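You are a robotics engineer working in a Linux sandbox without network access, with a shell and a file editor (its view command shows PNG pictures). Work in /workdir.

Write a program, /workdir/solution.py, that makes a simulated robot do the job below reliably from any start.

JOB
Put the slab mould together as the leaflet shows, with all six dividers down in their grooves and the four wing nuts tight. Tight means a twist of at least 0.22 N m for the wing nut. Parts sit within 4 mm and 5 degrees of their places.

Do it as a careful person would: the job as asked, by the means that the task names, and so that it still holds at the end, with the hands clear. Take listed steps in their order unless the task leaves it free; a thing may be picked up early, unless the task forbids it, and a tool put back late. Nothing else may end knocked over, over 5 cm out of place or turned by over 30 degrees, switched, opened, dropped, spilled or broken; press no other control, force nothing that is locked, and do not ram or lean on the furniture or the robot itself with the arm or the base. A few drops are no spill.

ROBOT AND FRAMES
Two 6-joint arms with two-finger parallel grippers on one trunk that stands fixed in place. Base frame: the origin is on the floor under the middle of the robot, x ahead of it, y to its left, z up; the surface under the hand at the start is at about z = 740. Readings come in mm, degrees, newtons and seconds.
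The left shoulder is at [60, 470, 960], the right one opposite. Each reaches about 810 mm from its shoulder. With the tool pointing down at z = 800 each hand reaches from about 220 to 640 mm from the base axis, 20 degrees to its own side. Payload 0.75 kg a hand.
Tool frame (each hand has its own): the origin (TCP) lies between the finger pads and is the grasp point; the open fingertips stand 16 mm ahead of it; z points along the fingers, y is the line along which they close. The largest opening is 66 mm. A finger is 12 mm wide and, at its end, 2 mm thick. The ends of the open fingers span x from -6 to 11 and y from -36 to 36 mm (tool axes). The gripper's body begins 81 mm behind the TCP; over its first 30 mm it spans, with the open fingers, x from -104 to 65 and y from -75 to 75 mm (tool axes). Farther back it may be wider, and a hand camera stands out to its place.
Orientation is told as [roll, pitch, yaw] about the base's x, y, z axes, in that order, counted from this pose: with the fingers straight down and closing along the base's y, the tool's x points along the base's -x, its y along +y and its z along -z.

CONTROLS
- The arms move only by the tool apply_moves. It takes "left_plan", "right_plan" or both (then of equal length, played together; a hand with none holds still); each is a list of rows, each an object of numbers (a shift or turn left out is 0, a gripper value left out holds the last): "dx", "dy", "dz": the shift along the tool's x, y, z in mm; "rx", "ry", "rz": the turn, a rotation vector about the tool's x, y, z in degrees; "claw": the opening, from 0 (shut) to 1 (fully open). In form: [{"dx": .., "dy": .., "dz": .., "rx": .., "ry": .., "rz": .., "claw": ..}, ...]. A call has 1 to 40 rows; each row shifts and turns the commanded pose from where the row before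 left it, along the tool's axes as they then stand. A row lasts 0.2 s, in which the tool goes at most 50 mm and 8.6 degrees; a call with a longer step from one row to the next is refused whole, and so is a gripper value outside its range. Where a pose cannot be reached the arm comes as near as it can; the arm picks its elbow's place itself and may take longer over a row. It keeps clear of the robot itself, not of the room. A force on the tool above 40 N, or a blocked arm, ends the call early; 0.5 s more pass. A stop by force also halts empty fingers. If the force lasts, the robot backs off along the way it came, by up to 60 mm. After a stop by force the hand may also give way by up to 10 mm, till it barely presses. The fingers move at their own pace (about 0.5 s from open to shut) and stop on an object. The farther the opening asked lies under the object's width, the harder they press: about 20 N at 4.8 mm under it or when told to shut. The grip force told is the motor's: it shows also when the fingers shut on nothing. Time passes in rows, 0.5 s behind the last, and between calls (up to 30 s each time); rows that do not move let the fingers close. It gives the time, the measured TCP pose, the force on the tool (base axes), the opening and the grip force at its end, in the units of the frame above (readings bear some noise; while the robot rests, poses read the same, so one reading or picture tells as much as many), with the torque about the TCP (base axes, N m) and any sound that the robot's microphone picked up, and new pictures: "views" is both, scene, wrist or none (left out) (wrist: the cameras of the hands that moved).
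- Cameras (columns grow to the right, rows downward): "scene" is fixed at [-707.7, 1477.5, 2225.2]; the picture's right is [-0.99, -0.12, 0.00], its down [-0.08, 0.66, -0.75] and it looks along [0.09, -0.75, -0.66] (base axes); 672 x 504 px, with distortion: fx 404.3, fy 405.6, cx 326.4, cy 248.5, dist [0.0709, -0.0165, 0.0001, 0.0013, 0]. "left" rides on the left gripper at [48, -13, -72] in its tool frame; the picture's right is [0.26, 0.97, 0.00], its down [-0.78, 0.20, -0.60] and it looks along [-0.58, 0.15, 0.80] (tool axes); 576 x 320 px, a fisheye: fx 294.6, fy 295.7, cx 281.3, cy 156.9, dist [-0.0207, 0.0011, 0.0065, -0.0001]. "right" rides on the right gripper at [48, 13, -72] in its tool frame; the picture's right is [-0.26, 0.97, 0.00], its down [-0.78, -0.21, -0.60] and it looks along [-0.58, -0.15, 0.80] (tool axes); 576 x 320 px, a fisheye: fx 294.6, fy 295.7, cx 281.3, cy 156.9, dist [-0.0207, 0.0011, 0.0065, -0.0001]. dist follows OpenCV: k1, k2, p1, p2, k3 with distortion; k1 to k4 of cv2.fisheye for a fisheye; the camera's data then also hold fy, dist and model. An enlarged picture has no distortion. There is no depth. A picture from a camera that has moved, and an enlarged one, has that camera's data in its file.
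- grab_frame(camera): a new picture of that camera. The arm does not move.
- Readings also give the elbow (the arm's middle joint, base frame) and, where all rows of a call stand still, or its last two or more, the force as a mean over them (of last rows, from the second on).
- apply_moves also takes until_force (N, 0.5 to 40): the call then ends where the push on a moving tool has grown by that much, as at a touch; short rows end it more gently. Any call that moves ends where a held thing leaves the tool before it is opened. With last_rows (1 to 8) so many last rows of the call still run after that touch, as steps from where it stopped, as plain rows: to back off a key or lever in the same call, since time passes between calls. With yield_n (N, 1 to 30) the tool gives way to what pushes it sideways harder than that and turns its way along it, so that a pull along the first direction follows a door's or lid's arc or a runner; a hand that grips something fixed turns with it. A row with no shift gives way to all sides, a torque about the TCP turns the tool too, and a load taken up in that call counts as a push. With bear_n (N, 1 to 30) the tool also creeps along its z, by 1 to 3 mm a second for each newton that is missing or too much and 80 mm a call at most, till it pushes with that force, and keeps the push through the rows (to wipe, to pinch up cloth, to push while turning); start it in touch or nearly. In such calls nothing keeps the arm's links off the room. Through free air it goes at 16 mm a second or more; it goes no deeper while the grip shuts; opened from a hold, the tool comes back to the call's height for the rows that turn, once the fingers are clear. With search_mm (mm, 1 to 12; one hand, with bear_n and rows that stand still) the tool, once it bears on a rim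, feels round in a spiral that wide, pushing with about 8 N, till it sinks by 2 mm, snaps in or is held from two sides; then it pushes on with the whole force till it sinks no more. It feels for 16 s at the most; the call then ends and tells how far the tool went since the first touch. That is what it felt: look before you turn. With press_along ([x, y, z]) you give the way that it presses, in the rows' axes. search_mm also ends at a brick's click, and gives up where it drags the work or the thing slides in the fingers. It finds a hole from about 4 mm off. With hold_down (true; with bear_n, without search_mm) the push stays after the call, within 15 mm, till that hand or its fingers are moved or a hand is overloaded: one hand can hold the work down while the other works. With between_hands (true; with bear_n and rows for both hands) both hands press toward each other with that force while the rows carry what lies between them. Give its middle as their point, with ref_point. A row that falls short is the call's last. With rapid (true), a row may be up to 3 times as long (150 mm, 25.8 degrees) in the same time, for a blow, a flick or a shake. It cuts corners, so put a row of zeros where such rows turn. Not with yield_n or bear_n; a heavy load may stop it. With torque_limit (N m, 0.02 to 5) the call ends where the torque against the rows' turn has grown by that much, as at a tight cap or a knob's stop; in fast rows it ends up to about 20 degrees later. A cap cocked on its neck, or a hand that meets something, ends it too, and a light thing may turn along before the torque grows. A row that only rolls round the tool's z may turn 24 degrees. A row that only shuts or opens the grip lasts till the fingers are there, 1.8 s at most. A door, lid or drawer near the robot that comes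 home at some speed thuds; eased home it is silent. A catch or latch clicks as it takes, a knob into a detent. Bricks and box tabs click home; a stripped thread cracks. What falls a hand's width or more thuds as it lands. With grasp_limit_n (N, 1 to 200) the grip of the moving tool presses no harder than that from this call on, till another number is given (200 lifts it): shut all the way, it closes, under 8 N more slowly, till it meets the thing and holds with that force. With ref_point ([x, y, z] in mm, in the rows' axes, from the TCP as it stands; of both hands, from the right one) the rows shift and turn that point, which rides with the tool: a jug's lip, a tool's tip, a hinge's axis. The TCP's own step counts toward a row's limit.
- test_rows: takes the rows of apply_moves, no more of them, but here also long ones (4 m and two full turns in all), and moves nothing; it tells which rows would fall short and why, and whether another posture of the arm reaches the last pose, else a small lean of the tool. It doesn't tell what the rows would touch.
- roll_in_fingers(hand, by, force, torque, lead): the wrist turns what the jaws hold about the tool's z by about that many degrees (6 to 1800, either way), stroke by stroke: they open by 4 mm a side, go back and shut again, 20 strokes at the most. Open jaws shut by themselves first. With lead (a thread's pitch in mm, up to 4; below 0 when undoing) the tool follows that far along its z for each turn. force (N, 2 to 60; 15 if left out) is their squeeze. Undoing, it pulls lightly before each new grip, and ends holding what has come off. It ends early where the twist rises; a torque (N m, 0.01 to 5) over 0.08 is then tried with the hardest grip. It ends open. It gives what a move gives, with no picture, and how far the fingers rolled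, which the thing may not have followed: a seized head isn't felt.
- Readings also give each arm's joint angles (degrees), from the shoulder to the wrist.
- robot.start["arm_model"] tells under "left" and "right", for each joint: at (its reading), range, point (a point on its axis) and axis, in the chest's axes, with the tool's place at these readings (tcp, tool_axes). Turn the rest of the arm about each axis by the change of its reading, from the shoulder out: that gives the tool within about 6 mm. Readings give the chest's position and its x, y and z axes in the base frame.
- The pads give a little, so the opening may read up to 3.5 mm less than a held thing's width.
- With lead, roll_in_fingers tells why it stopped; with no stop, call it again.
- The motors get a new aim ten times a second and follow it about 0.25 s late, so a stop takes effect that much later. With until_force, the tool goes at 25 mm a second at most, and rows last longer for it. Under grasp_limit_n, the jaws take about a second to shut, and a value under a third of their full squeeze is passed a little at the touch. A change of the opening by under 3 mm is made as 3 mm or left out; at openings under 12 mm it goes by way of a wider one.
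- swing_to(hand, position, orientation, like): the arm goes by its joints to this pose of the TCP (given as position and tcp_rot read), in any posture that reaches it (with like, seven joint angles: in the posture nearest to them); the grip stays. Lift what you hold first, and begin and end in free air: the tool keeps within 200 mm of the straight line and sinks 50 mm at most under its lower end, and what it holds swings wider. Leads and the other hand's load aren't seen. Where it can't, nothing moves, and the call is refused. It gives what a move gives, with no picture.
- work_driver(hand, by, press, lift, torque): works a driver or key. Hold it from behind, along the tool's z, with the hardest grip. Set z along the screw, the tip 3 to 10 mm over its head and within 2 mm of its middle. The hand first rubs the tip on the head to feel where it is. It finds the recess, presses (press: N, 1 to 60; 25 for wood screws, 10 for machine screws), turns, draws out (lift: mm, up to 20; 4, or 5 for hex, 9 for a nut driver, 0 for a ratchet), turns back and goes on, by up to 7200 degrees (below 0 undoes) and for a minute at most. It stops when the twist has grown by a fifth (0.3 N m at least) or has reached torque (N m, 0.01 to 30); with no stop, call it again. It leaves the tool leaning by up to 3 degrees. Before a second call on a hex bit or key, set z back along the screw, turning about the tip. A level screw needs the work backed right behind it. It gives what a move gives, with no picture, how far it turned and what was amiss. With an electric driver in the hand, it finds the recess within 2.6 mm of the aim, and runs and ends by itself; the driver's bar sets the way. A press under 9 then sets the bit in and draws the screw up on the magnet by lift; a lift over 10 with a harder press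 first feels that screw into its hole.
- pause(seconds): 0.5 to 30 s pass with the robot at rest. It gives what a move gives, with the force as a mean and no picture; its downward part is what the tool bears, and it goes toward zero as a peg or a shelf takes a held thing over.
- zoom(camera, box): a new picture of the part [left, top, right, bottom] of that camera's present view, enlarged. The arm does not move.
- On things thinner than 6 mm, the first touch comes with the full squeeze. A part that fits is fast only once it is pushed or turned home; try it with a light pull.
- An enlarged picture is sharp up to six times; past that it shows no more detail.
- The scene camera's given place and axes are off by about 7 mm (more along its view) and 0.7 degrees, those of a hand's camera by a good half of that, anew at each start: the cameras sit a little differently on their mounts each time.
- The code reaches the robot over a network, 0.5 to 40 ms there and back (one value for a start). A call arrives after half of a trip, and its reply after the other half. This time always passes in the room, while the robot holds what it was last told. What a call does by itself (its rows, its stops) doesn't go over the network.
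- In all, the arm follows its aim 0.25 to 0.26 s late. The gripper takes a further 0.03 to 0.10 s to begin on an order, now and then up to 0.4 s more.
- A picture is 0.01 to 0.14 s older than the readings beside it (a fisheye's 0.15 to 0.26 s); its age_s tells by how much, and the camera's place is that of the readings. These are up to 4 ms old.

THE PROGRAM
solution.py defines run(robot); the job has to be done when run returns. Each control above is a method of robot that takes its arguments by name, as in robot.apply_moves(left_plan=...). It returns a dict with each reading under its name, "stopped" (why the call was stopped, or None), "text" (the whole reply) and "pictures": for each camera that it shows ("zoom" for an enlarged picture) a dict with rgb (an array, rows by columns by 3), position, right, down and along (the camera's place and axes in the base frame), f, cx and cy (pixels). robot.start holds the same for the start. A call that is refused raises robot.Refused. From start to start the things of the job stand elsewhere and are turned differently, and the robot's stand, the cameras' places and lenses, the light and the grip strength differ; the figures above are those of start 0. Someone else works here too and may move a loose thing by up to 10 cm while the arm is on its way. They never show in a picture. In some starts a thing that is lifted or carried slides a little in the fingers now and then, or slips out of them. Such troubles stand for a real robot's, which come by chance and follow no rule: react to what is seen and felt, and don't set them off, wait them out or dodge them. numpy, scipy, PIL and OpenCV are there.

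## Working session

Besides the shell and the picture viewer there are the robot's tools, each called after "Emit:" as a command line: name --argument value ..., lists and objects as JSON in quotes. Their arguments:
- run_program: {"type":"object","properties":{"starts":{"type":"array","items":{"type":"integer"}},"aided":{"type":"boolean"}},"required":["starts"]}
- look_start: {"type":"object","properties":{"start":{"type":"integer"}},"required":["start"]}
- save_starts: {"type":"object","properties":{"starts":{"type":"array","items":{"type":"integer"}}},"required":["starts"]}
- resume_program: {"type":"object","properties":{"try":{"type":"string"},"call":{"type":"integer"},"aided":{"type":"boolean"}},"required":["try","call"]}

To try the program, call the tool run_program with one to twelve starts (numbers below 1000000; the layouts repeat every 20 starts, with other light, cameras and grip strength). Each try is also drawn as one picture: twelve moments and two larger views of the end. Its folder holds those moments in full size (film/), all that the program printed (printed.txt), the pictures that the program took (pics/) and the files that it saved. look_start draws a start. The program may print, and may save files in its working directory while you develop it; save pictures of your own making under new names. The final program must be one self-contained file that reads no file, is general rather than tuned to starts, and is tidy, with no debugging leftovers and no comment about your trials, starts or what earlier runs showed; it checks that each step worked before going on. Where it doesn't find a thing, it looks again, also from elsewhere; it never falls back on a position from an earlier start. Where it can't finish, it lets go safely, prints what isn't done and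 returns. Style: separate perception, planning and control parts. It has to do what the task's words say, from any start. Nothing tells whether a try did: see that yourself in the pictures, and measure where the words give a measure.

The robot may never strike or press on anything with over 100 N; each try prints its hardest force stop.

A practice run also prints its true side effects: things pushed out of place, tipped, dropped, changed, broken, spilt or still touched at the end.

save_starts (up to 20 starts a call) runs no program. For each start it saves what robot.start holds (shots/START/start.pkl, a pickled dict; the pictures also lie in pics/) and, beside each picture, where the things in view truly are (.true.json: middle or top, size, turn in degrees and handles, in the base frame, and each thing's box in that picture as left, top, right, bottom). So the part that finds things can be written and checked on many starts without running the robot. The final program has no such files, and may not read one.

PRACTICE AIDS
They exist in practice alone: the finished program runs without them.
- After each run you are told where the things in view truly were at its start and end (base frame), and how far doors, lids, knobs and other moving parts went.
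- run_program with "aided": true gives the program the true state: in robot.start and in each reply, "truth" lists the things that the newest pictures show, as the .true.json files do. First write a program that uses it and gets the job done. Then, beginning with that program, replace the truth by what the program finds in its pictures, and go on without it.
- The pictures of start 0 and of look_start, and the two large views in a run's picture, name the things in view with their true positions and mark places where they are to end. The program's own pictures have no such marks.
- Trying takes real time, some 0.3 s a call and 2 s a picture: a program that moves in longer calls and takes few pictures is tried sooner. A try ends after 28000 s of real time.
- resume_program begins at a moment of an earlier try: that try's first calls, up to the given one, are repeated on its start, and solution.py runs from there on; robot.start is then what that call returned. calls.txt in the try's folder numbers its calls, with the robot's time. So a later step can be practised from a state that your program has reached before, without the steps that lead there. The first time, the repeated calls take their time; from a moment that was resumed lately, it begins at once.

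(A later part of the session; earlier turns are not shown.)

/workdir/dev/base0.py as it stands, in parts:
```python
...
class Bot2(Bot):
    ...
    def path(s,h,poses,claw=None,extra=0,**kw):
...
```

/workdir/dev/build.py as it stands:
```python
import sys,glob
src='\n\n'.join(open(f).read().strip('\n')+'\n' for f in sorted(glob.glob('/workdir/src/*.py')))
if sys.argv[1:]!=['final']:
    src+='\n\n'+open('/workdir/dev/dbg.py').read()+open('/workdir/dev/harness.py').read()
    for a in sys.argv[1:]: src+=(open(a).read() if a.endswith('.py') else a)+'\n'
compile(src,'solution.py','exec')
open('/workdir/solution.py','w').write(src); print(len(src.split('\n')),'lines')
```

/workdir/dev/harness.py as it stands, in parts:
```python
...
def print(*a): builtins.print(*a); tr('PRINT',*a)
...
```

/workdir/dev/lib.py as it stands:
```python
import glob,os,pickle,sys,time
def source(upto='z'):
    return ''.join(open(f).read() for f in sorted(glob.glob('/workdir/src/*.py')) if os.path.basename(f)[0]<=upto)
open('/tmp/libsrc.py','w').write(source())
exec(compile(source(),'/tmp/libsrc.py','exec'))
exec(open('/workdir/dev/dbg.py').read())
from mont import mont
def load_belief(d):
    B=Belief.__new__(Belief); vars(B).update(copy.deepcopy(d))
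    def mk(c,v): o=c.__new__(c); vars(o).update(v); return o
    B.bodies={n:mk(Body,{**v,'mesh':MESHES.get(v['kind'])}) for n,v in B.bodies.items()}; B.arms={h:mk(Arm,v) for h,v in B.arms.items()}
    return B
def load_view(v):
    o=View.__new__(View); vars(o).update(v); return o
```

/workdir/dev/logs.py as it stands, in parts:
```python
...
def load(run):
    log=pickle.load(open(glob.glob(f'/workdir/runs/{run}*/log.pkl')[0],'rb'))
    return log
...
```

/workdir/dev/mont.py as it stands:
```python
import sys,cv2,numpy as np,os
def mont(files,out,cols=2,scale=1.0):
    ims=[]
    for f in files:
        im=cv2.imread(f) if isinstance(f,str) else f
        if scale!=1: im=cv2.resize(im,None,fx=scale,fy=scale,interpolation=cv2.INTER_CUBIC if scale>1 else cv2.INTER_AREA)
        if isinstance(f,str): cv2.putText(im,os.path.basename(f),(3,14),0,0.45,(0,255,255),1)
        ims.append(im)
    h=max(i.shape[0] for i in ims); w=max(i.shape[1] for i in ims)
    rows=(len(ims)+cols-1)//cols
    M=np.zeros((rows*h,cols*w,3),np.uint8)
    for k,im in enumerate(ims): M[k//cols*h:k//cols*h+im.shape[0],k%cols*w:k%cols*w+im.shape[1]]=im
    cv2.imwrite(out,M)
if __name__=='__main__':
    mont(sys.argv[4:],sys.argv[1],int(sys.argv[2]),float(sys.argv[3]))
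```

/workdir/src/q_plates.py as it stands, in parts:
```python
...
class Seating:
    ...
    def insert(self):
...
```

```bash
cd /workdir; cat > dev/n4.py <<'EOF'
def run(robot):
    def pic(n):
        r=robot.grab_frame(camera='left'); cv2.imwrite(f'p{n}.jpg',r['pictures']['left']['rgb'][...,::-1]); builtins.print([(t['name'][:9],t['centre'],t['yaw']) for t in r['truth'] if t['name'] in('wing nut','slab mould base') and t['centre'][2]>770])
    def mv(rows):
        r=robot.apply_moves(left_plan=rows); builtins.print(r['left_position'],r['left_finger_gap'],r['stopped'])
    pic(0); mv([{'claw':54/66}]); pic(1); mv([{'rz':-22.5}]*4); pic(2); mv([{'rz':-22.5}]*4); pic(3); mv([{'claw':0}]); pic(4); mv([{'rz':18}]*2); pic(5)
EOF
python3 dev/build.py dev/n4.py; python3 - <<'EOF'
import sys; sys.path.insert(0,'/workdir/dev')
from logs import *
L=load('020')
for n,(name,kw,r) in enumerate(L):
    if 609<=451+n<=616 and name=='apply_moves': print(451+n,len(kw['left_plan']),r['left_position'],r['left_finger_gap'],r['left_ft_force'],r['time_s'])
EOF
```

```text
2613 lines
610 3 [271.5, 165.7, 827.9] 53.9 [0.6, -1.0, 2.2] 893.8
611 2 [270.9, 167.0, 826.2] 53.9 [0.6, -1.2, 0.7] 894.7
612 11 [270.5, 168.2, 824.4] 16.1 [-0.6, 0.3, -0.9] 898.2
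613 10 [270.7, 168.3, 824.1] 16.1 [-0.7, 0.2, 1.9] 902.4
614 11 [269.8, 168.4, 823.2] 1.2 [-1.4, -0.2, 0.1] 906.1
615 10 [268.7, 169.2, 823.3] 0.0 [-1.2, -0.3, 0.8] 907.3
616 4 [268.7, 169.5, 823.2] 0.0 [0.2, -1.3, 1.1] 908.6
```

Emit:
resume_program --try "020_start0" --call 613 --aided true

```text
start 0: the program ran to its end; ended at 908 s after 11 calls; force stops 0; side effects: sm nut0 is still touched; picture: runs/021_start0/film.png
truly, at the start (base frame, mm): slab mould base middle [455.0, 31.0, 780.0], turned -86.0 degrees; mould side middle [412.0, 411.0, 775.0], turned 3.0 degrees; mould end middle [471.0, 318.0, 775.0], turned 3.0 degrees; long divider middle [379.0, -191.0, 775.0], turned 5.0 degrees; mould side middle [414.0, 361.0, 775.0], turned 3.0 degrees; mould end middle [474.0, 274.0, 775.0], turned 3.0 degrees; long divider middle [382.0, -230.0, 775.0], turned 5.0 degrees; short divider middle [385.0, -270.0, 775.0], turned 5.0 degrees; short divider middle [389.0, -310.0, 775.0], turned 5.0 degrees; short divider middle [392.0, -350.0, 775.0], turned 5.0 degrees; short divider middle [396.0, -390.0, 775.0], turned 5.0 degrees; wing nut middle [348.0, 314.0, 762.0], turned 3.0 degrees; wing nut middle [351.0, 267.0, 762.0], turned 3.0 degrees; wing nut middle [292.0, 311.0, 762.0], turned 3.0 degrees; wing nut middle [273.0, 242.0, 758.0], turned -9.0 degrees; divider holder middle [387.0, -290.0, 752.0], turned -85.0 degrees
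truly, at the end (base frame, mm): slab mould base middle [365.0, 29.0, 780.0], turned -90.0 degrees; mould side middle [269.0, 28.0, 783.0], turned -90.0 degrees; mould end middle [366.0, 148.0, 783.0], turned -180.0 degrees; long divider middle [394.0, 29.0, 783.0], turned -90.0 degrees; mould side middle [460.0, 29.0, 783.0], turned 90.0 degrees; mould end middle [365.0, -90.0, 783.0], turned 0.0 degrees; long divider middle [336.0, 29.0, 783.0], turned -90.0 degrees; short divider middle [364.0, -40.0, 783.0], turned -180.0 degrees; short divider middle [366.0, 6.0, 783.0], turned -180.0 degrees; short divider middle [366.0, 52.0, 783.0], turned -180.0 degrees; short divider middle [366.0, 98.0, 783.0], turned -180.0 degrees; wing nut middle [269.0, 168.0, 825.0], turned 7.0 degrees; wing nut middle [461.0, -109.0, 820.0], turned -12.0 degrees; wing nut middle [292.0, 311.0, 762.0], turned 3.0 degrees; wing nut middle [270.0, 243.0, 758.0], turned -9.0 degrees; divider holder middle [387.0, -290.0, 752.0], turned -85.0 degrees
[('slab moul', [365.0, 29.0, 780.0], -90.0), ('wing nut', [269.0, 168.0, 825.0], 42.0), ('wing nut', [461.0, -109.0, 820.0], -12.0)]
[268.9, 169.0, 824.6] 52.7 None
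[('slab moul', [365.0, 29.0, 780.0], -90.0), ('wing nut', [269.0, 168.0, 825.0], 42.0), ('wing nut', [461.0, -109.0, 820.0], -12.0)]
[269.6, 168.4, 824.3] 53.9 None
[('slab moul', [365.0, 29.0, 780.0], -90.0), ('wing nut', [269.0, 168.0, 825.0], 42.0), ('wing nut', [461.0, -109.0, 820.0], -12.0)]
[270.0, 168.8, 824.4] 53.9 None
[('slab moul', [365.0, 29.0, 780.0], -90.0), ('wing nut', [269.0, 168.0, 825.0], 42.0), ('wing nut', [461.0, -109.0, 820.0], -12.0)]
[270.9, 168.7, 824.2] 16.1 None
[('slab moul', [365.0, 29.0, 780.0], -90.0), ('wing nut', [269.0, 168.0, 825.0], 42.0), ('wing nut', [461.0, -109.0, 820.0], -12.0)]
[271.0, 168.5, 824.1] 16.1 None
[('slab moul', [365.0, 29.0, 780.0], -90.0), ('wing nut', [269.0, 168.0, 825.0], 7.0), ('wing nut', [461.0, -109.0, 820.0], -12.0)]
```

```bash
cd /workdir; python3 dev/mont.py /tmp/m.png 3 0.9 runs/021_start0/p?.jpg
```

```text
(no output)
```

View /tmp/m.png

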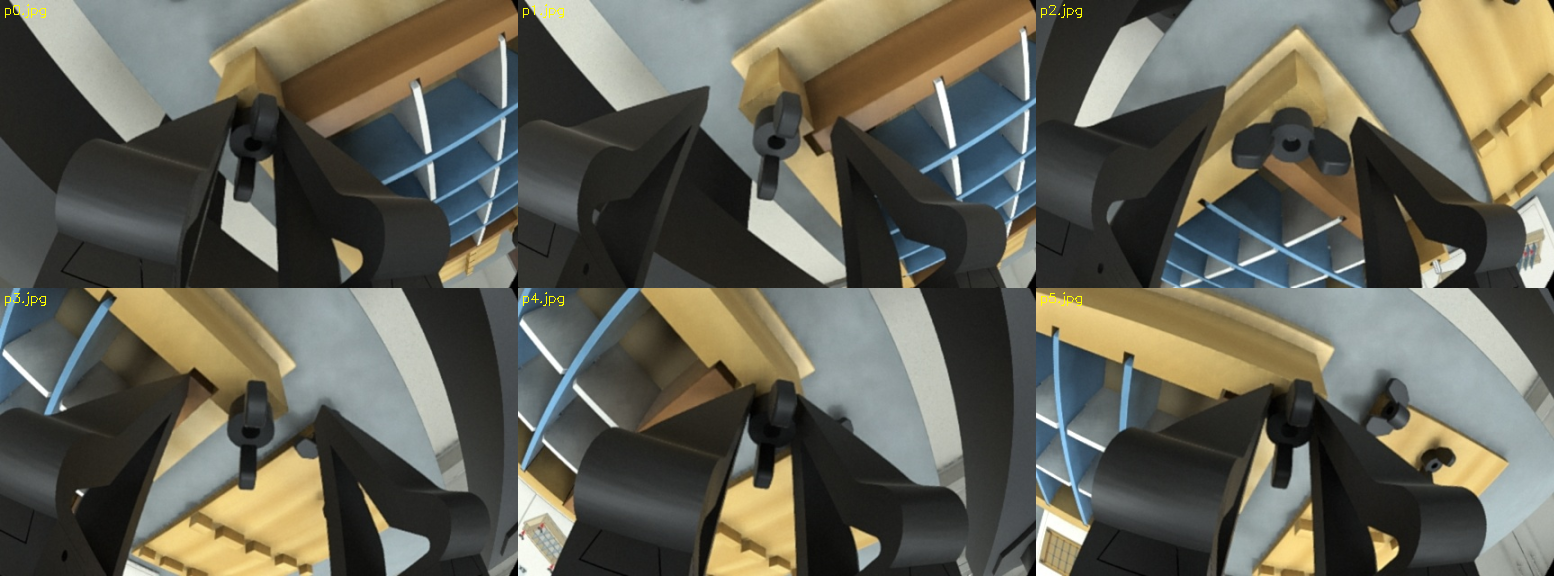

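```bash
cd /workdir; wc -l src/*; ls dev; ls runs | tail -30
```

```text
   126 src/a_common.py
   233 src/b_shapes.py
    97 src/c_arm.py
   180 src/d_belief.py
   224 src/e_vision.py
   123 src/f_find.py
   125 src/g_nuts.py
   133 src/k_plan.py
   138 src/l_grips.py
    93 src/l_haul.py
   107 src/l_nuts.py
   157 src/m_drive.py
   126 src/n_hands.py
    44 src/p_haul.py
   170 src/q_plates.py
   198 src/r_nuts.py
   167 src/z_job.py
  2441 total
base0.py
build.py
cal1.py
dbg.py
geo.py
geo2.py
harness.py
lib.py
logs.py
mont.py
n0.py
n1.py
n2.py
n3.py
n4.py
top.py
x0.py
x1.py
x2.py
x3.py
x4.py
010_start9
011_start0
012_start0
012_start1
012_start2
012_start3
012_start4
012_start5
012_start6
012_start7
012_start8
012_start9
013_start10
013_start11
013_start12
013_start13
013_start14
013_start15
013_start16
013_start17
013_start18
013_start19
014_start0
015_start0
016_start0
017_start0
018_start0
019_start0
020_start0
021_start0
```

```bash
cd /workdir; cat src/a_common.py src/b_shapes.py src/c_arm.py src/d_belief.py
```

```text
"""Assemble the slab mould with two arms.

The file has five parts: geometry (poses, meshes, the arms), perception (a joint
estimate of the things and of the arms' errors, fed by edges in the pictures),
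planning (grips, reach, clearance), control (moves and skills) and the job.
Lengths are in mm and angles in degrees throughout.
"""
import copy
import itertools

import cv2
import numpy as np
from scipy import ndimage
from scipy.spatial.transform import Rotation

# ----------------------------------------------------------------------------
# Geometry: poses
# ----------------------------------------------------------------------------

HANDS = ("left", "right")
OTHER = {"left": "right", "right": "left"}
RAD = np.pi / 180
UP = np.array([0.0, 0.0, 1.0])


def shift(x=0.0, y=0.0, z=0.0):
    T = np.eye(4)
    T[:3, 3] = x, y, z
    return T


def _turn(i, j, angle):
    T = np.eye(4)
    T[i, i] = T[j, j] = np.cos(angle * RAD)
    T[j, i] = np.sin(angle * RAD)
    T[i, j] = -T[j, i]
    return T


def rot_x(angle):
    return _turn(1, 2, angle)


def rot_y(angle):
    return _turn(2, 0, angle)


def rot_z(angle):
    return _turn(0, 1, angle)


def inv(T):
    out = np.eye(4)
    out[:3, :3] = T[:3, :3].T
    out[:3, 3] = -T[:3, :3].T @ T[:3, 3]
    return out


def to_pose(v):
    """The pose for a shift and a rotation vector."""
    T = shift(*v[:3])
    T[:3, :3] = cv2.Rodrigues(np.asarray(v[3:], float) * RAD)[0]
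    return T


def to_vector(T):
    return np.r_[T[:3, 3], Rotation.from_matrix(T[:3, :3]).as_rotvec(degrees=True)]


def apply(T, points):
    return np.asarray(points, float) @ T[:3, :3].T + T[:3, 3]


def blend(A, B, share):
    """The pose that lies this share of the way from A to B."""
    return A @ to_pose(to_vector(inv(A) @ B) * share)


def turn_about(point, vector):
    """The rotation by a rotation vector about a point."""
    return shift(*point) @ to_pose(np.r_[0, 0, 0, vector]) @ shift(*-np.asarray(point))


def adjoint(T):
    """Maps a small motion in the frame T to a twist about the world's origin."""
    R, t = T[:3, :3], T[:3, 3]
    A = np.zeros((6, 6))
    A[:3, :3] = R
    A[:3, 3:] = np.cross(t, R.T).T * RAD
    A[3:, 3:] = R * RAD
    return A


def norm(v):
    return np.linalg.norm(v, axis=-1)


def unit(v):
    v = np.asarray(v, float)
    return v / (norm(v)[..., None] + 1e-12)


def wrap(angle, period=360.0):
    return (angle + period / 2) % period - period / 2


def yaw_of(T):
    return np.arctan2(T[1, 0], T[0, 0]) / RAD


def bearing(start, end):
    return np.arctan2(end[1] - start[1], end[0] - start[0]) / RAD


def angle_between(a, b):
    return np.arccos(np.clip(unit(a) @ unit(b), -1, 1)) / RAD


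def tilt_of(T):
    return angle_between(T[:3, 2], UP)


def planar(x, y, z, yaw):
    return shift(x, y, z) @ rot_z(yaw)


# ----------------------------------------------------------------------------
# Geometry: the things as meshes
# ----------------------------------------------------------------------------

TABLE_Z = 740.0
BASE_SIZE = (320.0, 226.0, 18.0)
STUD_U, STUD_V, STUD_TOP = 139.0, 95.0, 80.0
HEIGHT = 50.0
MOULD_TOP = BASE_SIZE[2] + HEIGHT
HOLDER_FLOOR = 10.0
END_U = 119.0
LONG_V = 29.0
SHORT_U = (-69.0, -23.0, 23.0, 69.0)
GROOVE_DEPTH, END_GROOVE, GROOVE = 6.0, 13.5, 5.5
SLOT, SLOT_DEPTH, LEAD_IN, CORNER = 5.8, 25.7, 2.0, 2.0
LENGTH = {"side": 304.0, "end": 179.0, "long": 235.0, "short": 179.0}
THICKNESS = {"side": 20.0, "end": 12.0, "long": 4.0, "short": 4.0}
LOOSE = (*LENGTH, "nut")
HUB_RADIUS, HUB_HEIGHT, BORE_RADIUS, WING_THICKNESS, WING_SPAN = 8.5, 12.0, 3.25, 5.7, 40.0
WING = [(6.0, 2.6), (13.8, 4.4), (19.8, 12.0), (19.8, 20.2), (18.8, 22.7), (16.5, 23.8), (12.2, 23.8), (10.0, 22.6),
        (6.0, 12.0)]
NUT_MIDDLE = np.array([0.0, 0.0, 12.0])
TIP_Z = 15.5
MAX_GAP = 66.0

# Colour of an upward face, and how much darker (in log brightness) an upright one is.
MATERIALS = {
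    "table": ((135, 148, 150), 0.0),
    "base": ((238, 208, 135), 0.6),
    "holder": ((205, 172, 102), 0.45),
    "side": ((250, 218, 135), 0.7),
    "sink": ((200, 170, 95), 0.0),
    "end": ((188, 138, 92), 0.6),
    "long": ((245, 243, 238), 0.45),
    "short": ((120, 165, 198), 0.65),
    "steel": ((150, 140, 118), 0.0),
    "nut": ((58, 60, 63), 0.0),
    "bore": ((22, 20, 18), 0.0),
    "robot": ((38, 36, 34), 0.0),
}


def tones(rgb, floor=12.0):
    """Log brightness, red against green and blue against both."""
    r, g, b = np.moveaxis(np.log(np.asarray(rgb, np.float32) + np.float32(floor)), -1, 0)
    return np.stack([0.3 * r + 0.55 * g + 0.15 * b, r - g, b - (r + g) / 2], -1)


def triangulate(ring):
    """Ear clipping of a flat ring of points."""
    normal = np.cross(ring, np.roll(ring, -1, 0)).sum(0)
    left, out = list(range(len(ring))), []
    while len(left) > 2:
        for k in range(len(left)):
            ear = [left[k - 1], left[k], left[(k + 1) % len(left)]]
            a, b, c = ring[ear]
            rest = ring[[i for i in left if i not in ear]]
            sides = [np.cross(q - p, rest - p) @ normal > -1e-6 for p, q in ((a, b), (b, c), (c, a))]
            if np.cross(b - a, c - b) @ normal > 1e-6 and not np.all(sides, 0).any():
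                out.append(ear)
                left.pop(k)
                break
        else:
            break
    return out


class Mesh:
    """Triangles that hide and collide, and edges that are looked for in pictures."""

    def __init__(self):
        self.tris, self.tri_look, self.edges, self.solids = [], [], [], []

    def loft(self, low, high, material, blur=0.05, solid=True):
        """Add the solid between two rings. blur: how ill-defined its edges are (None: not sought)."""
        low, high = np.array(low, float), np.array(high, float)
        if np.cross(low, np.roll(low, -1, 0)).sum(0) @ (high - low).mean(0) < 0:
            low, high = low[::-1], high[::-1]
        low2, high2 = np.roll(low, -1, 0), np.roll(high, -1, 0)
        wall = unit(np.cross(high2 - low, high - low2))
        cap = unit(np.cross(low, low2).sum(0))
        ears = np.array(triangulate(low))
        tris = [*np.stack([low, low2, high2], 1), *np.stack([low, high2, high], 1),
                *high[ears], *low[ears[:, ::-1]]]
        colour, shade = MATERIALS[material]
        self.tris += tris
        self.tri_look += [np.r_[tones(colour), shade]] * len(tris)
        if blur is not None:
            for i in range(len(low)):
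                self.edges += [(low[i], low2[i], wall[i], -cap, blur), (high[i], high2[i], wall[i], cap, blur),
                               (low[i], high[i], wall[i], wall[i - 1], blur)]
        if solid:
            both = np.r_[low, high]
            self.solids.append((both.min(0), both.max(0)))
        return self

    def upright(self, outline, z0, z1, material, **how):
        return self.loft([(x, y, z0) for x, y in outline], [(x, y, z1) for x, y in outline], material, **how)

    def plate(self, outline, thickness, material, **how):
        return self.loft([(x, -thickness / 2, z) for x, z in outline],
                         [(x, thickness / 2, z) for x, z in outline], material, **how)

    def box(self, xs, ys, zs, material, **how):
        return self.upright(rectangle(xs, ys), *zs, material, **how)

    def done(self):
        self.tris, self.tri_look = np.array(self.tris), np.array(self.tri_look)
        self.normals = unit(np.cross(self.tris[:, 1] - self.tris[:, 0], self.tris[:, 2] - self.tris[:, 0]))
        corners = self.tris.reshape(-1, 3)
        self.low, self.high = corners.min(0), corners.max(0)
        self.centre, self.radius = (self.low + self.high) / 2, norm(self.high - self.low) / 2
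        self.solids = np.array(self.solids)
        rows = [np.zeros((0, 15))]
        for index, (a, b, n0, n1, blur) in enumerate(self.edges):
            count = max(1, int(norm(b - a) / 1.2))
            share = (np.arange(count)[:, None] + 0.5) / count
            rows.append(np.c_[a + share * (b - a), np.tile(np.r_[(b - a) / count, n0, n1, blur, index], (count, 1)),
                              np.arange(count) - count // 2])
        self.samples = np.concatenate(rows)
        return self


def rectangle(xs, ys):
    return [(xs[0], ys[0]), (xs[1], ys[0]), (xs[1], ys[1]), (xs[0], ys[1])]


def circle(x, y, radius, count=20):
    angles = (np.arange(count) + 0.5) * 2 * np.pi / count
    return np.c_[x + radius * np.cos(angles), y + radius * np.sin(angles)]


def wall_mesh(kind, grooves):
    """A wall along x that stands on z = 0, with its grooves (place, width) towards +y."""
    a, b = LENGTH[kind] / 2, THICKNESS[kind] / 2
    outline = [(a, b), (a, -b), (-a, -b), (-a, b)]
    for x, width in sorted(grooves):
        outline += [(x - width / 2, b), (x - width / 2, b - GROOVE_DEPTH),
                    (x + width / 2, b - GROOVE_DEPTH), (x + width / 2, b)]
    mesh = Mesh().upright(outline, 0, HEIGHT, kind)
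    if kind == "side":
        for x in (-STUD_U, STUD_U):
            mesh.upright(circle(x, 0, 5.6), HEIGHT - 0.5, HEIGHT + 0.01, "sink", blur=0.1, solid=False)
    return mesh.done()


def divider_mesh(kind, slots, open_at_top):
    a = LENGTH[kind] / 2
    outline = [(a - CORNER, 0), (a, CORNER), (a, HEIGHT - CORNER), (a - CORNER, HEIGHT), (CORNER - a, HEIGHT),
               (-a, HEIGHT - CORNER), (-a, CORNER), (CORNER - a, 0)]
    for x in sorted(slots):
        w = SLOT / 2
        outline += [(x - w - LEAD_IN, 0), (x - w, 1.5 * LEAD_IN), (x - w, SLOT_DEPTH),
                    (x + w, SLOT_DEPTH), (x + w, 1.5 * LEAD_IN), (x + w + LEAD_IN, 0)]
    if open_at_top:
        outline = [(x, HEIGHT - z) for x, z in outline]
    return Mesh().plate(outline, THICKNESS[kind], kind).done()


STUDS = [(u * STUD_U, v * STUD_V) for u in (-1, 1) for v in (-1, 1)]


def base_mesh():
    a, b, top = BASE_SIZE[0] / 2, BASE_SIZE[1] / 2, BASE_SIZE[2]
    mesh = Mesh().box((-a, a), (-b, b), (0, top), "base", blur=0.2)
    for u, v in STUDS:
        mesh.upright(circle(u, v, 3.0, 12), top, STUD_TOP - 1.0, "steel", blur=0.15)
    return mesh.done()


def holder_mesh(size, slots, ribs):
    """A floor with ribs across it that leave a gap for each part."""
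    a, b = size[0] / 2, size[1] / 2
    mesh = Mesh().box((-a, a), (-b, b), (0, HOLDER_FLOOR), "holder", blur=0.25)
    bounds = sorted([-b, b] + [y + sign * (THICKNESS[kind] / 2 + 1) for kind, _, y in slots for sign in (-1, 1)])
    for x, ys in itertools.product(ribs, zip(bounds[::2], bounds[1::2])):
        mesh.box((x - 7, x + 7), ys, (HOLDER_FLOOR, 24.0), "holder", blur=None)
    return mesh.done()


def nut_mesh():
    mesh = Mesh().upright(circle(0, 0, HUB_RADIUS), 0, HUB_HEIGHT, "nut", blur=0.1)
    mesh.upright(circle(0, 0, BORE_RADIUS, 16), -0.01, HUB_HEIGHT + 0.01, "bore", blur=0.1, solid=False)
    for sign in (-1, 1):
        mesh.plate([(sign * x, z) for x, z in WING], WING_THICKNESS, "nut", blur=0.25)
    return mesh.done()


# Sections of a finger: tool z, x from and to, inner and outer face from the half opening.
FINGER = [(TIP_Z, -1.9, 7.8, 0.0, 1.3), (-27.5, -17.0, 16.9, 4.2, 19.6), (-58.0, -28.0, 33.0, 6.5, 26.0)]
# Boxes of the gripper's rail, body, bracket and camera.
PALM = [((-24, 28), (-76, 76), (-102, -76)), ((-26, 30), (-26, 26), (-215, -102)),
        ((-106, -26), (-26, 26), (-145, -92)), ((28, 67), (-34, 34), (-111, -65))]


def finger_mesh(sign):
    rings = [[(x, sign * y, z) for x, y in rectangle((x0, x1), (y0, y1))] for z, x0, x1, y0, y1 in FINGER]
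    return Mesh().loft(rings[0], rings[1], "robot", blur=0.1).loft(rings[1], rings[2], "robot", blur=None).done()


def palm_mesh():
    mesh = Mesh()
    for xs, ys, zs in PALM:
        mesh.box(xs, ys, zs, "robot", blur=None)
    return mesh.done()


def build_meshes():
    return {
        "base": base_mesh(),
        "side": wall_mesh("side", [(-END_U, END_GROOVE), (END_U, END_GROOVE)] + [(u, GROOVE) for u in SHORT_U]),
        "end": wall_mesh("end", [(-LONG_V, GROOVE), (LONG_V, GROOVE)]),
        "long": divider_mesh("long", SHORT_U, True),
        "short": divider_mesh("short", (-LONG_V, LONG_V), False),
        "nut": nut_mesh(),
        "wall holder": holder_mesh(WALL_HOLDER, WALL_SLOTS, (-5, 115)),
        "divider holder": holder_mesh(DIVIDER_HOLDER, DIVIDER_SLOTS, (-48, 48)),
        "finger+": finger_mesh(1),
        "finger-": finger_mesh(-1),
        "palm": palm_mesh(),
    }


# The holders' frames have x along the parts that stand in them. Slots: kind and place.
WALL_HOLDER, DIVIDER_HOLDER = (310.0, 190.0), (245.0, 236.0)
WALL_SLOTS = [("end", 55.0, -70.0), ("end", 55.0, -26.0), ("side", 0.0, 20.0), ("side", 0.0, 70.0)]
DIVIDER_SLOTS = [(kind, 0.0, y) for kind, y in zip(["long"] * 2 + ["short"] * 4, range(100, -101, -40))]

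SLOTS = {"base": [], "wall holder": WALL_SLOTS, "divider holder": DIVIDER_SLOTS}

MESHES = build_meshes()


# ----------------------------------------------------------------------------
# Geometry: the arms
# ----------------------------------------------------------------------------

TOOL_DOWN = rot_y(180)
COMPLIANCE = 1 / (np.array([75.0, 480.0, 400.0, 40.0, 90.0, 11.0]) * RAD)


def read_pose(reply, hand):
    roll, pitch, yaw = reply[hand + "_tcp_rot"]
    return shift(*reply[hand + "_position"]) @ rot_z(yaw) @ rot_y(pitch) @ rot_x(roll) @ TOOL_DOWN


def tool_pose(point, heading, lean=0.0):
    """The tool with its camera looking along a heading, the fingers leaning that way by lean."""
    return shift(*point) @ rot_z(heading) @ rot_y(-lean) @ TOOL_DOWN


class Arm:
    """Waist, shoulder and elbow, then a spherical wrist."""

    def __init__(self, start, hand):
        model = start["arm_model"][hand]
        points = np.array(model["point"]) + np.round(start["chest position"])
        self.shoulder = points[1]
        self.mirror = np.sign(model["axis"][0][2])
        upper = points[3] - points[1]
        self.upper, self.fore = norm(upper), norm(points[5] - points[3])
        self.tool = norm(np.subtract(model["tcp"], model["point"][5]))
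        heading = rot_z(self.mirror * model["at"][0])[:3, 0]
        self.crook = np.arctan2(upper @ heading, upper[2]) / RAD - model["at"][1]
        self.low, self.high = np.delete(np.array(model["range"]), 2, 0).T
        self.reach = self.upper + self.fore
        self.hand = hand

    def read(self, reply):
        """The joint readings, refined by the finer reading of the tool's pose."""
        q = np.delete(np.array(reply[self.hand + "_joint angles"], float), 2)
        T = self.forward(q)
        J = np.linalg.solve(adjoint(T), self.twists(q))
        miss = to_vector(inv(T) @ read_pose(reply, self.hand))
        return q + np.linalg.solve(J.T @ J + 0.02 * np.eye(6), J.T @ miss)

    def frames(self, q):
        """The frame behind each joint, and the tool's."""
        waist = shift(*self.shoulder) @ rot_z(self.mirror * q[0])
        upper = waist @ rot_y(q[1] + self.crook)
        fore = upper @ shift(z=self.upper) @ rot_y(q[2] - self.crook)
        roll = fore @ shift(z=self.fore) @ rot_z(self.mirror * q[3])
        wrist = roll @ rot_y(q[4])
        return waist, upper, fore, roll, wrist, wrist @ rot_z(self.mirror * q[5]) @ shift(z=self.tool)

    def forward(self, q):
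        return self.frames(q)[-1]

    def twists(self, q):
        """The tool's twist about the world's origin for a degree of each joint."""
        frames = np.array(self.frames(q))
        axes = np.array([T[:3, 1] if k in (1, 2, 4) else self.mirror * T[:3, 2] for k, T in enumerate(frames)])
        return np.r_[np.cross(frames[:, :3, 3], axes).T, axes.T] * RAD

    def stretch(self, T):
        """How far the wrist is from the shoulder."""
        return norm(T[:3, 3] - self.tool * T[:3, 2] - self.shoulder)

    def inverse(self, T):
        """Joint angles with the elbow up and the wrist bent down; None beyond reach."""
        w = T[:3, 3] - self.tool * T[:3, 2] - self.shoulder
        cosine = (w @ w - self.upper ** 2 - self.fore ** 2) / (2 * self.upper * self.fore)
        if abs(cosine) >= 1:
            return None
        bend = np.arccos(cosine)
        heading = np.arctan2(w[1], w[0]) / RAD
        lean = (np.arctan2(np.hypot(w[0], w[1]), w[2])
                - np.arctan2(self.fore * np.sin(bend), self.upper + self.fore * cosine)) / RAD
        M = (rot_z(heading) @ rot_y(lean + bend / RAD))[:3, :3].T @ T[:3, :3]
        return np.array([self.mirror * heading, lean - self.crook, bend / RAD + self.crook,
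                         self.mirror * np.arctan2(M[1, 2], M[0, 2]) / RAD, np.arccos(np.clip(M[2, 2], -1, 1)) / RAD,
                         self.mirror * np.arctan2(M[2, 1], -M[2, 0]) / RAD])

    def yielding(self, q, force):
        """How far the joints give way when the tool exerts this force."""
        if force is None:
            return np.zeros(6)
        wrench = np.r_[force, np.cross(self.forward(q)[:3, 3], force)]
        return COMPLIANCE * (wrench @ self.twists(q)) / RAD / 1000

    def load(self, q):
        """Gravity's moment on each joint, for a unit weight at each of three places along the arm."""
        frames = self.frames(q)
        places = [frames[2][:3, 3], frames[3][:3, 3], apply(frames[5], (-10, 0, -110))]
        twists = self.twists(q) / RAD
        moments = np.array([-(twists[:3].T + np.cross(twists[3:].T, p))[:, 2] for p in places]) / 300
        moments[0, 2:] = 0
        return moments


# ----------------------------------------------------------------------------
# Perception: what is believed about the things and the arms' errors
# ----------------------------------------------------------------------------

OFFSET_SPREAD = np.array([1.5, 1.5, 1.5, 3.0, 2.5, 3.0])
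SAG_MEAN = np.zeros(4)
SAG_SPREAD = np.array([1.0, 1.0, 1.5, 1.5])
SLACK_SPREAD = np.array([0.3, 0.3, 0.3, 0.5, 0.5, 0.5])
MOUNT_SPREAD = (3.0, 3.0, 3.0, 0.4, 0.4, 0.4)


class Body:
    """A thing, its pose in its parent's frame (a body, a hand or None) and its rows in the state."""

    def __init__(self, kind, rows):
        self.kind, self.rows = kind, rows
        self.mesh = MESHES.get(kind)
        self.parent, self.local, self.known = None, np.eye(4), False


class Belief:
    """One Gaussian over the arms' joint errors, the cameras' mounts and all poses."""

    def __init__(self, start):
        self.arms = {hand: Arm(start, hand) for hand in HANDS}
        self.mean, self.cov = np.zeros(0), np.zeros((0, 0))
        self.bodies, self.rows, self.joints, self.gap = {}, {}, {}, {}
        self.front, self.back = 200.0, 1000.0
        for hand in HANDS:
            self.rows[hand] = self._grow(np.r_[OFFSET_SPREAD, SAG_SPREAD, SLACK_SPREAD])
            self.mean[self.rows[hand][6:10]] = SAG_MEAN
            self.joints[hand] = self.arms[hand].read(start)
            mount = inv(read_pose(start, hand)) @ camera_pose(start["pictures"][hand])
            self.put(hand + " camera", "camera", hand, mount, MOUNT_SPREAD)
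            self.put(hand + " palm", "palm", hand, np.eye(4), np.zeros(6))
        self.follow(start)

    def _grow(self, spread):
        rows = len(self.mean) + np.arange(len(spread))
        self.mean = np.r_[self.mean, np.zeros(len(spread))]
        self.cov = np.pad(self.cov, (0, len(spread)))
        self.cov[rows, rows] = np.square(spread)
        return rows

    def put(self, name, kind, parent, local, spread):
        """Start a body's estimate afresh."""
        if name not in self.bodies:
            self.bodies[name] = Body(kind, self._grow(np.zeros(6)))
        body = self.bodies[name]
        body.parent, body.local, body.known = parent, local, True
        self.cov[body.rows, :] = self.cov[:, body.rows] = 0
        self.cov[body.rows, body.rows] = np.square(spread)

    def put_as_seen(self, name, kind, T, camera, spread):
        """Start the estimate of a thing on a level surface that shares the error of the camera that saw it."""
        self.put(name, kind, None, T, np.zeros(6))
        eye, twist = self.frame(camera)
        ray = (T - eye)[:3, 3]
        moved = twist[:3] + np.cross(twist[3:].T, T[:3, 3]).T
        moved -= np.outer(ray, moved[2] / ray[2])
        change = np.eye(len(self.mean))
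        change[self.bodies[name].rows] = np.r_[T[:3, :3].T @ moved, np.outer(T[2, :3], twist[5] / RAD)]
        self.cov = change @ self.cov @ change.T
        self.loosen(name, spread)

    def loosen(self, name, spread, about=(0, 0, 0)):
        """Allow for an unseen motion of the body, in its own axes, that turns it about one of its points."""
        rows = self.bodies[name].rows
        root = np.linalg.solve(adjoint(np.eye(4)), adjoint(shift(*about))) * spread
        self.cov[np.ix_(rows, rows)] += root @ root.T

    def forget(self, name):
        self.bodies[name].known = False

    def children(self, name):
        return [other for other, body in self.bodies.items() if body.parent == name and body.known]

    def copy(self):
        """A belief of its own, to try an idea on."""
        twin = copy.copy(self)
        twin.mean, twin.cov, twin.joints, twin.gap = self.mean.copy(), self.cov.copy(), {**self.joints}, {**self.gap}
        twin.bodies = {name: copy.copy(body) for name, body in self.bodies.items()}
        return twin

    def adopt(self, twin):
        vars(self).update(vars(twin))

    def attach(self, name, parent):
        """Let the body ride with another parent from now on, where it is."""
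        body = self.bodies[name]
        T, twist = self.frame(name)
        above, above_twist = self.frame(parent)
        change = np.eye(len(self.mean))
        change[body.rows] = np.linalg.solve(adjoint(T), twist - above_twist)
        self.cov = change @ self.cov @ change.T
        body.parent, body.local = parent, inv(above) @ T

    def follow(self, reply):
        """Take new readings: a joint that has moved has a new share of slack."""
        for hand in HANDS:
            q = self.arms[hand].read(reply)
            keep = np.exp(-np.abs(q - self.joints[hand]) / 6.0 - 0.002)
            rows = self.rows[hand][10:]
            self.mean[rows] *= keep
            self.cov[rows, :] *= keep[:, None]
            self.cov[:, rows] *= keep
            self.cov[rows, rows] += (1 - keep ** 2) * SLACK_SPREAD ** 2
            self.joints[hand], self.gap[hand] = q, reply[hand + "_finger_gap"]
            for sign, kind in ((1, "finger+"), (-1, "finger-")):
                self.put(f"{hand} {kind}", kind, hand, shift(y=sign * self.gap[hand] / 2), (0, 0.1, 0, 0, 0, 0))

    def error_terms(self, hand, q):
        """How the joints' true angles depart from the readings q, per unit of the arm's rows."""
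        load = self.arms[hand].load(q)
        sag = np.zeros((6, 4))
        sag[1:5] = np.diag([0.4 * load[0, 1] + 0.3 * load[1, 1] + 0.5 * load[2, 1],
                            0.4 * load[1, 2] + 0.6 * load[2, 2], 3 * load[2, 3], 3 * load[2, 4]])
        return np.c_[np.eye(6), sag, np.eye(6)]

    def true_joints(self, hand, q):
        return q + self.error_terms(hand, q) @ self.mean[self.rows[hand]]

    def readings_for(self, hand, T):
        """What the joints read when the tool truly has this pose; None beyond reach."""
        true = q = self.arms[hand].inverse(T)
        if true is not None:
            q = 2 * true - self.true_joints(hand, true)
        return q

    def frame(self, name, step=None):
        """World pose of a body or hand, and its twist per unit of each state; step: a trial change."""
        twist = np.zeros((6, len(self.mean)))
        if name is None:
            return np.eye(4), twist
        if name in HANDS:
            rows, q = self.rows[name], self.joints[name]
            terms = self.error_terms(name, q)
            q = q + terms @ (self.mean[rows] + (0 if step is None else step[rows]))
            twist[:, rows] = self.arms[name].twists(q) @ terms
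            return self.arms[name].forward(q), twist
        body = self.bodies[name]
        above, twist = self.frame(body.parent, step)
        T = above @ body.local
        if step is not None:
            T = T @ to_pose(step[body.rows])
        twist[:, body.rows] += adjoint(T)
        return T, twist

    def pose(self, name):
        if name is None:
            return np.eye(4)
        if name in HANDS:
            return self.arms[name].forward(self.true_joints(name, self.joints[name]))
        return self.pose(self.bodies[name].parent) @ self.bodies[name].local

    def doubt(self, name, other=None):
        """Standard deviations of a body's pose against another's, in its own axes."""
        T, twist = self.frame(name)
        J = np.linalg.solve(adjoint(T), twist - self.frame(other)[1])
        return np.sqrt(np.maximum(np.diag(J @ self.cov @ J.T), 0))

    def commit(self, step, cov):
        self.mean += step
        self.cov = (cov + cov.T) / 2
        for body in self.bodies.values():
            body.local = body.local @ to_pose(step[body.rows])
            self.mean[body.rows] = 0

    def carrier(self, name):
        """The hand that a body rides with, if any."""
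        while name is not None and name not in HANDS:
            name = self.bodies[name].parent
        return name

    def visible(self):
        """The bodies with a mesh whose place is known."""
        return [name for name, body in self.bodies.items() if body.known and body.mesh is not None
                and (body.parent not in self.bodies or self.bodies[body.parent].known)]
```

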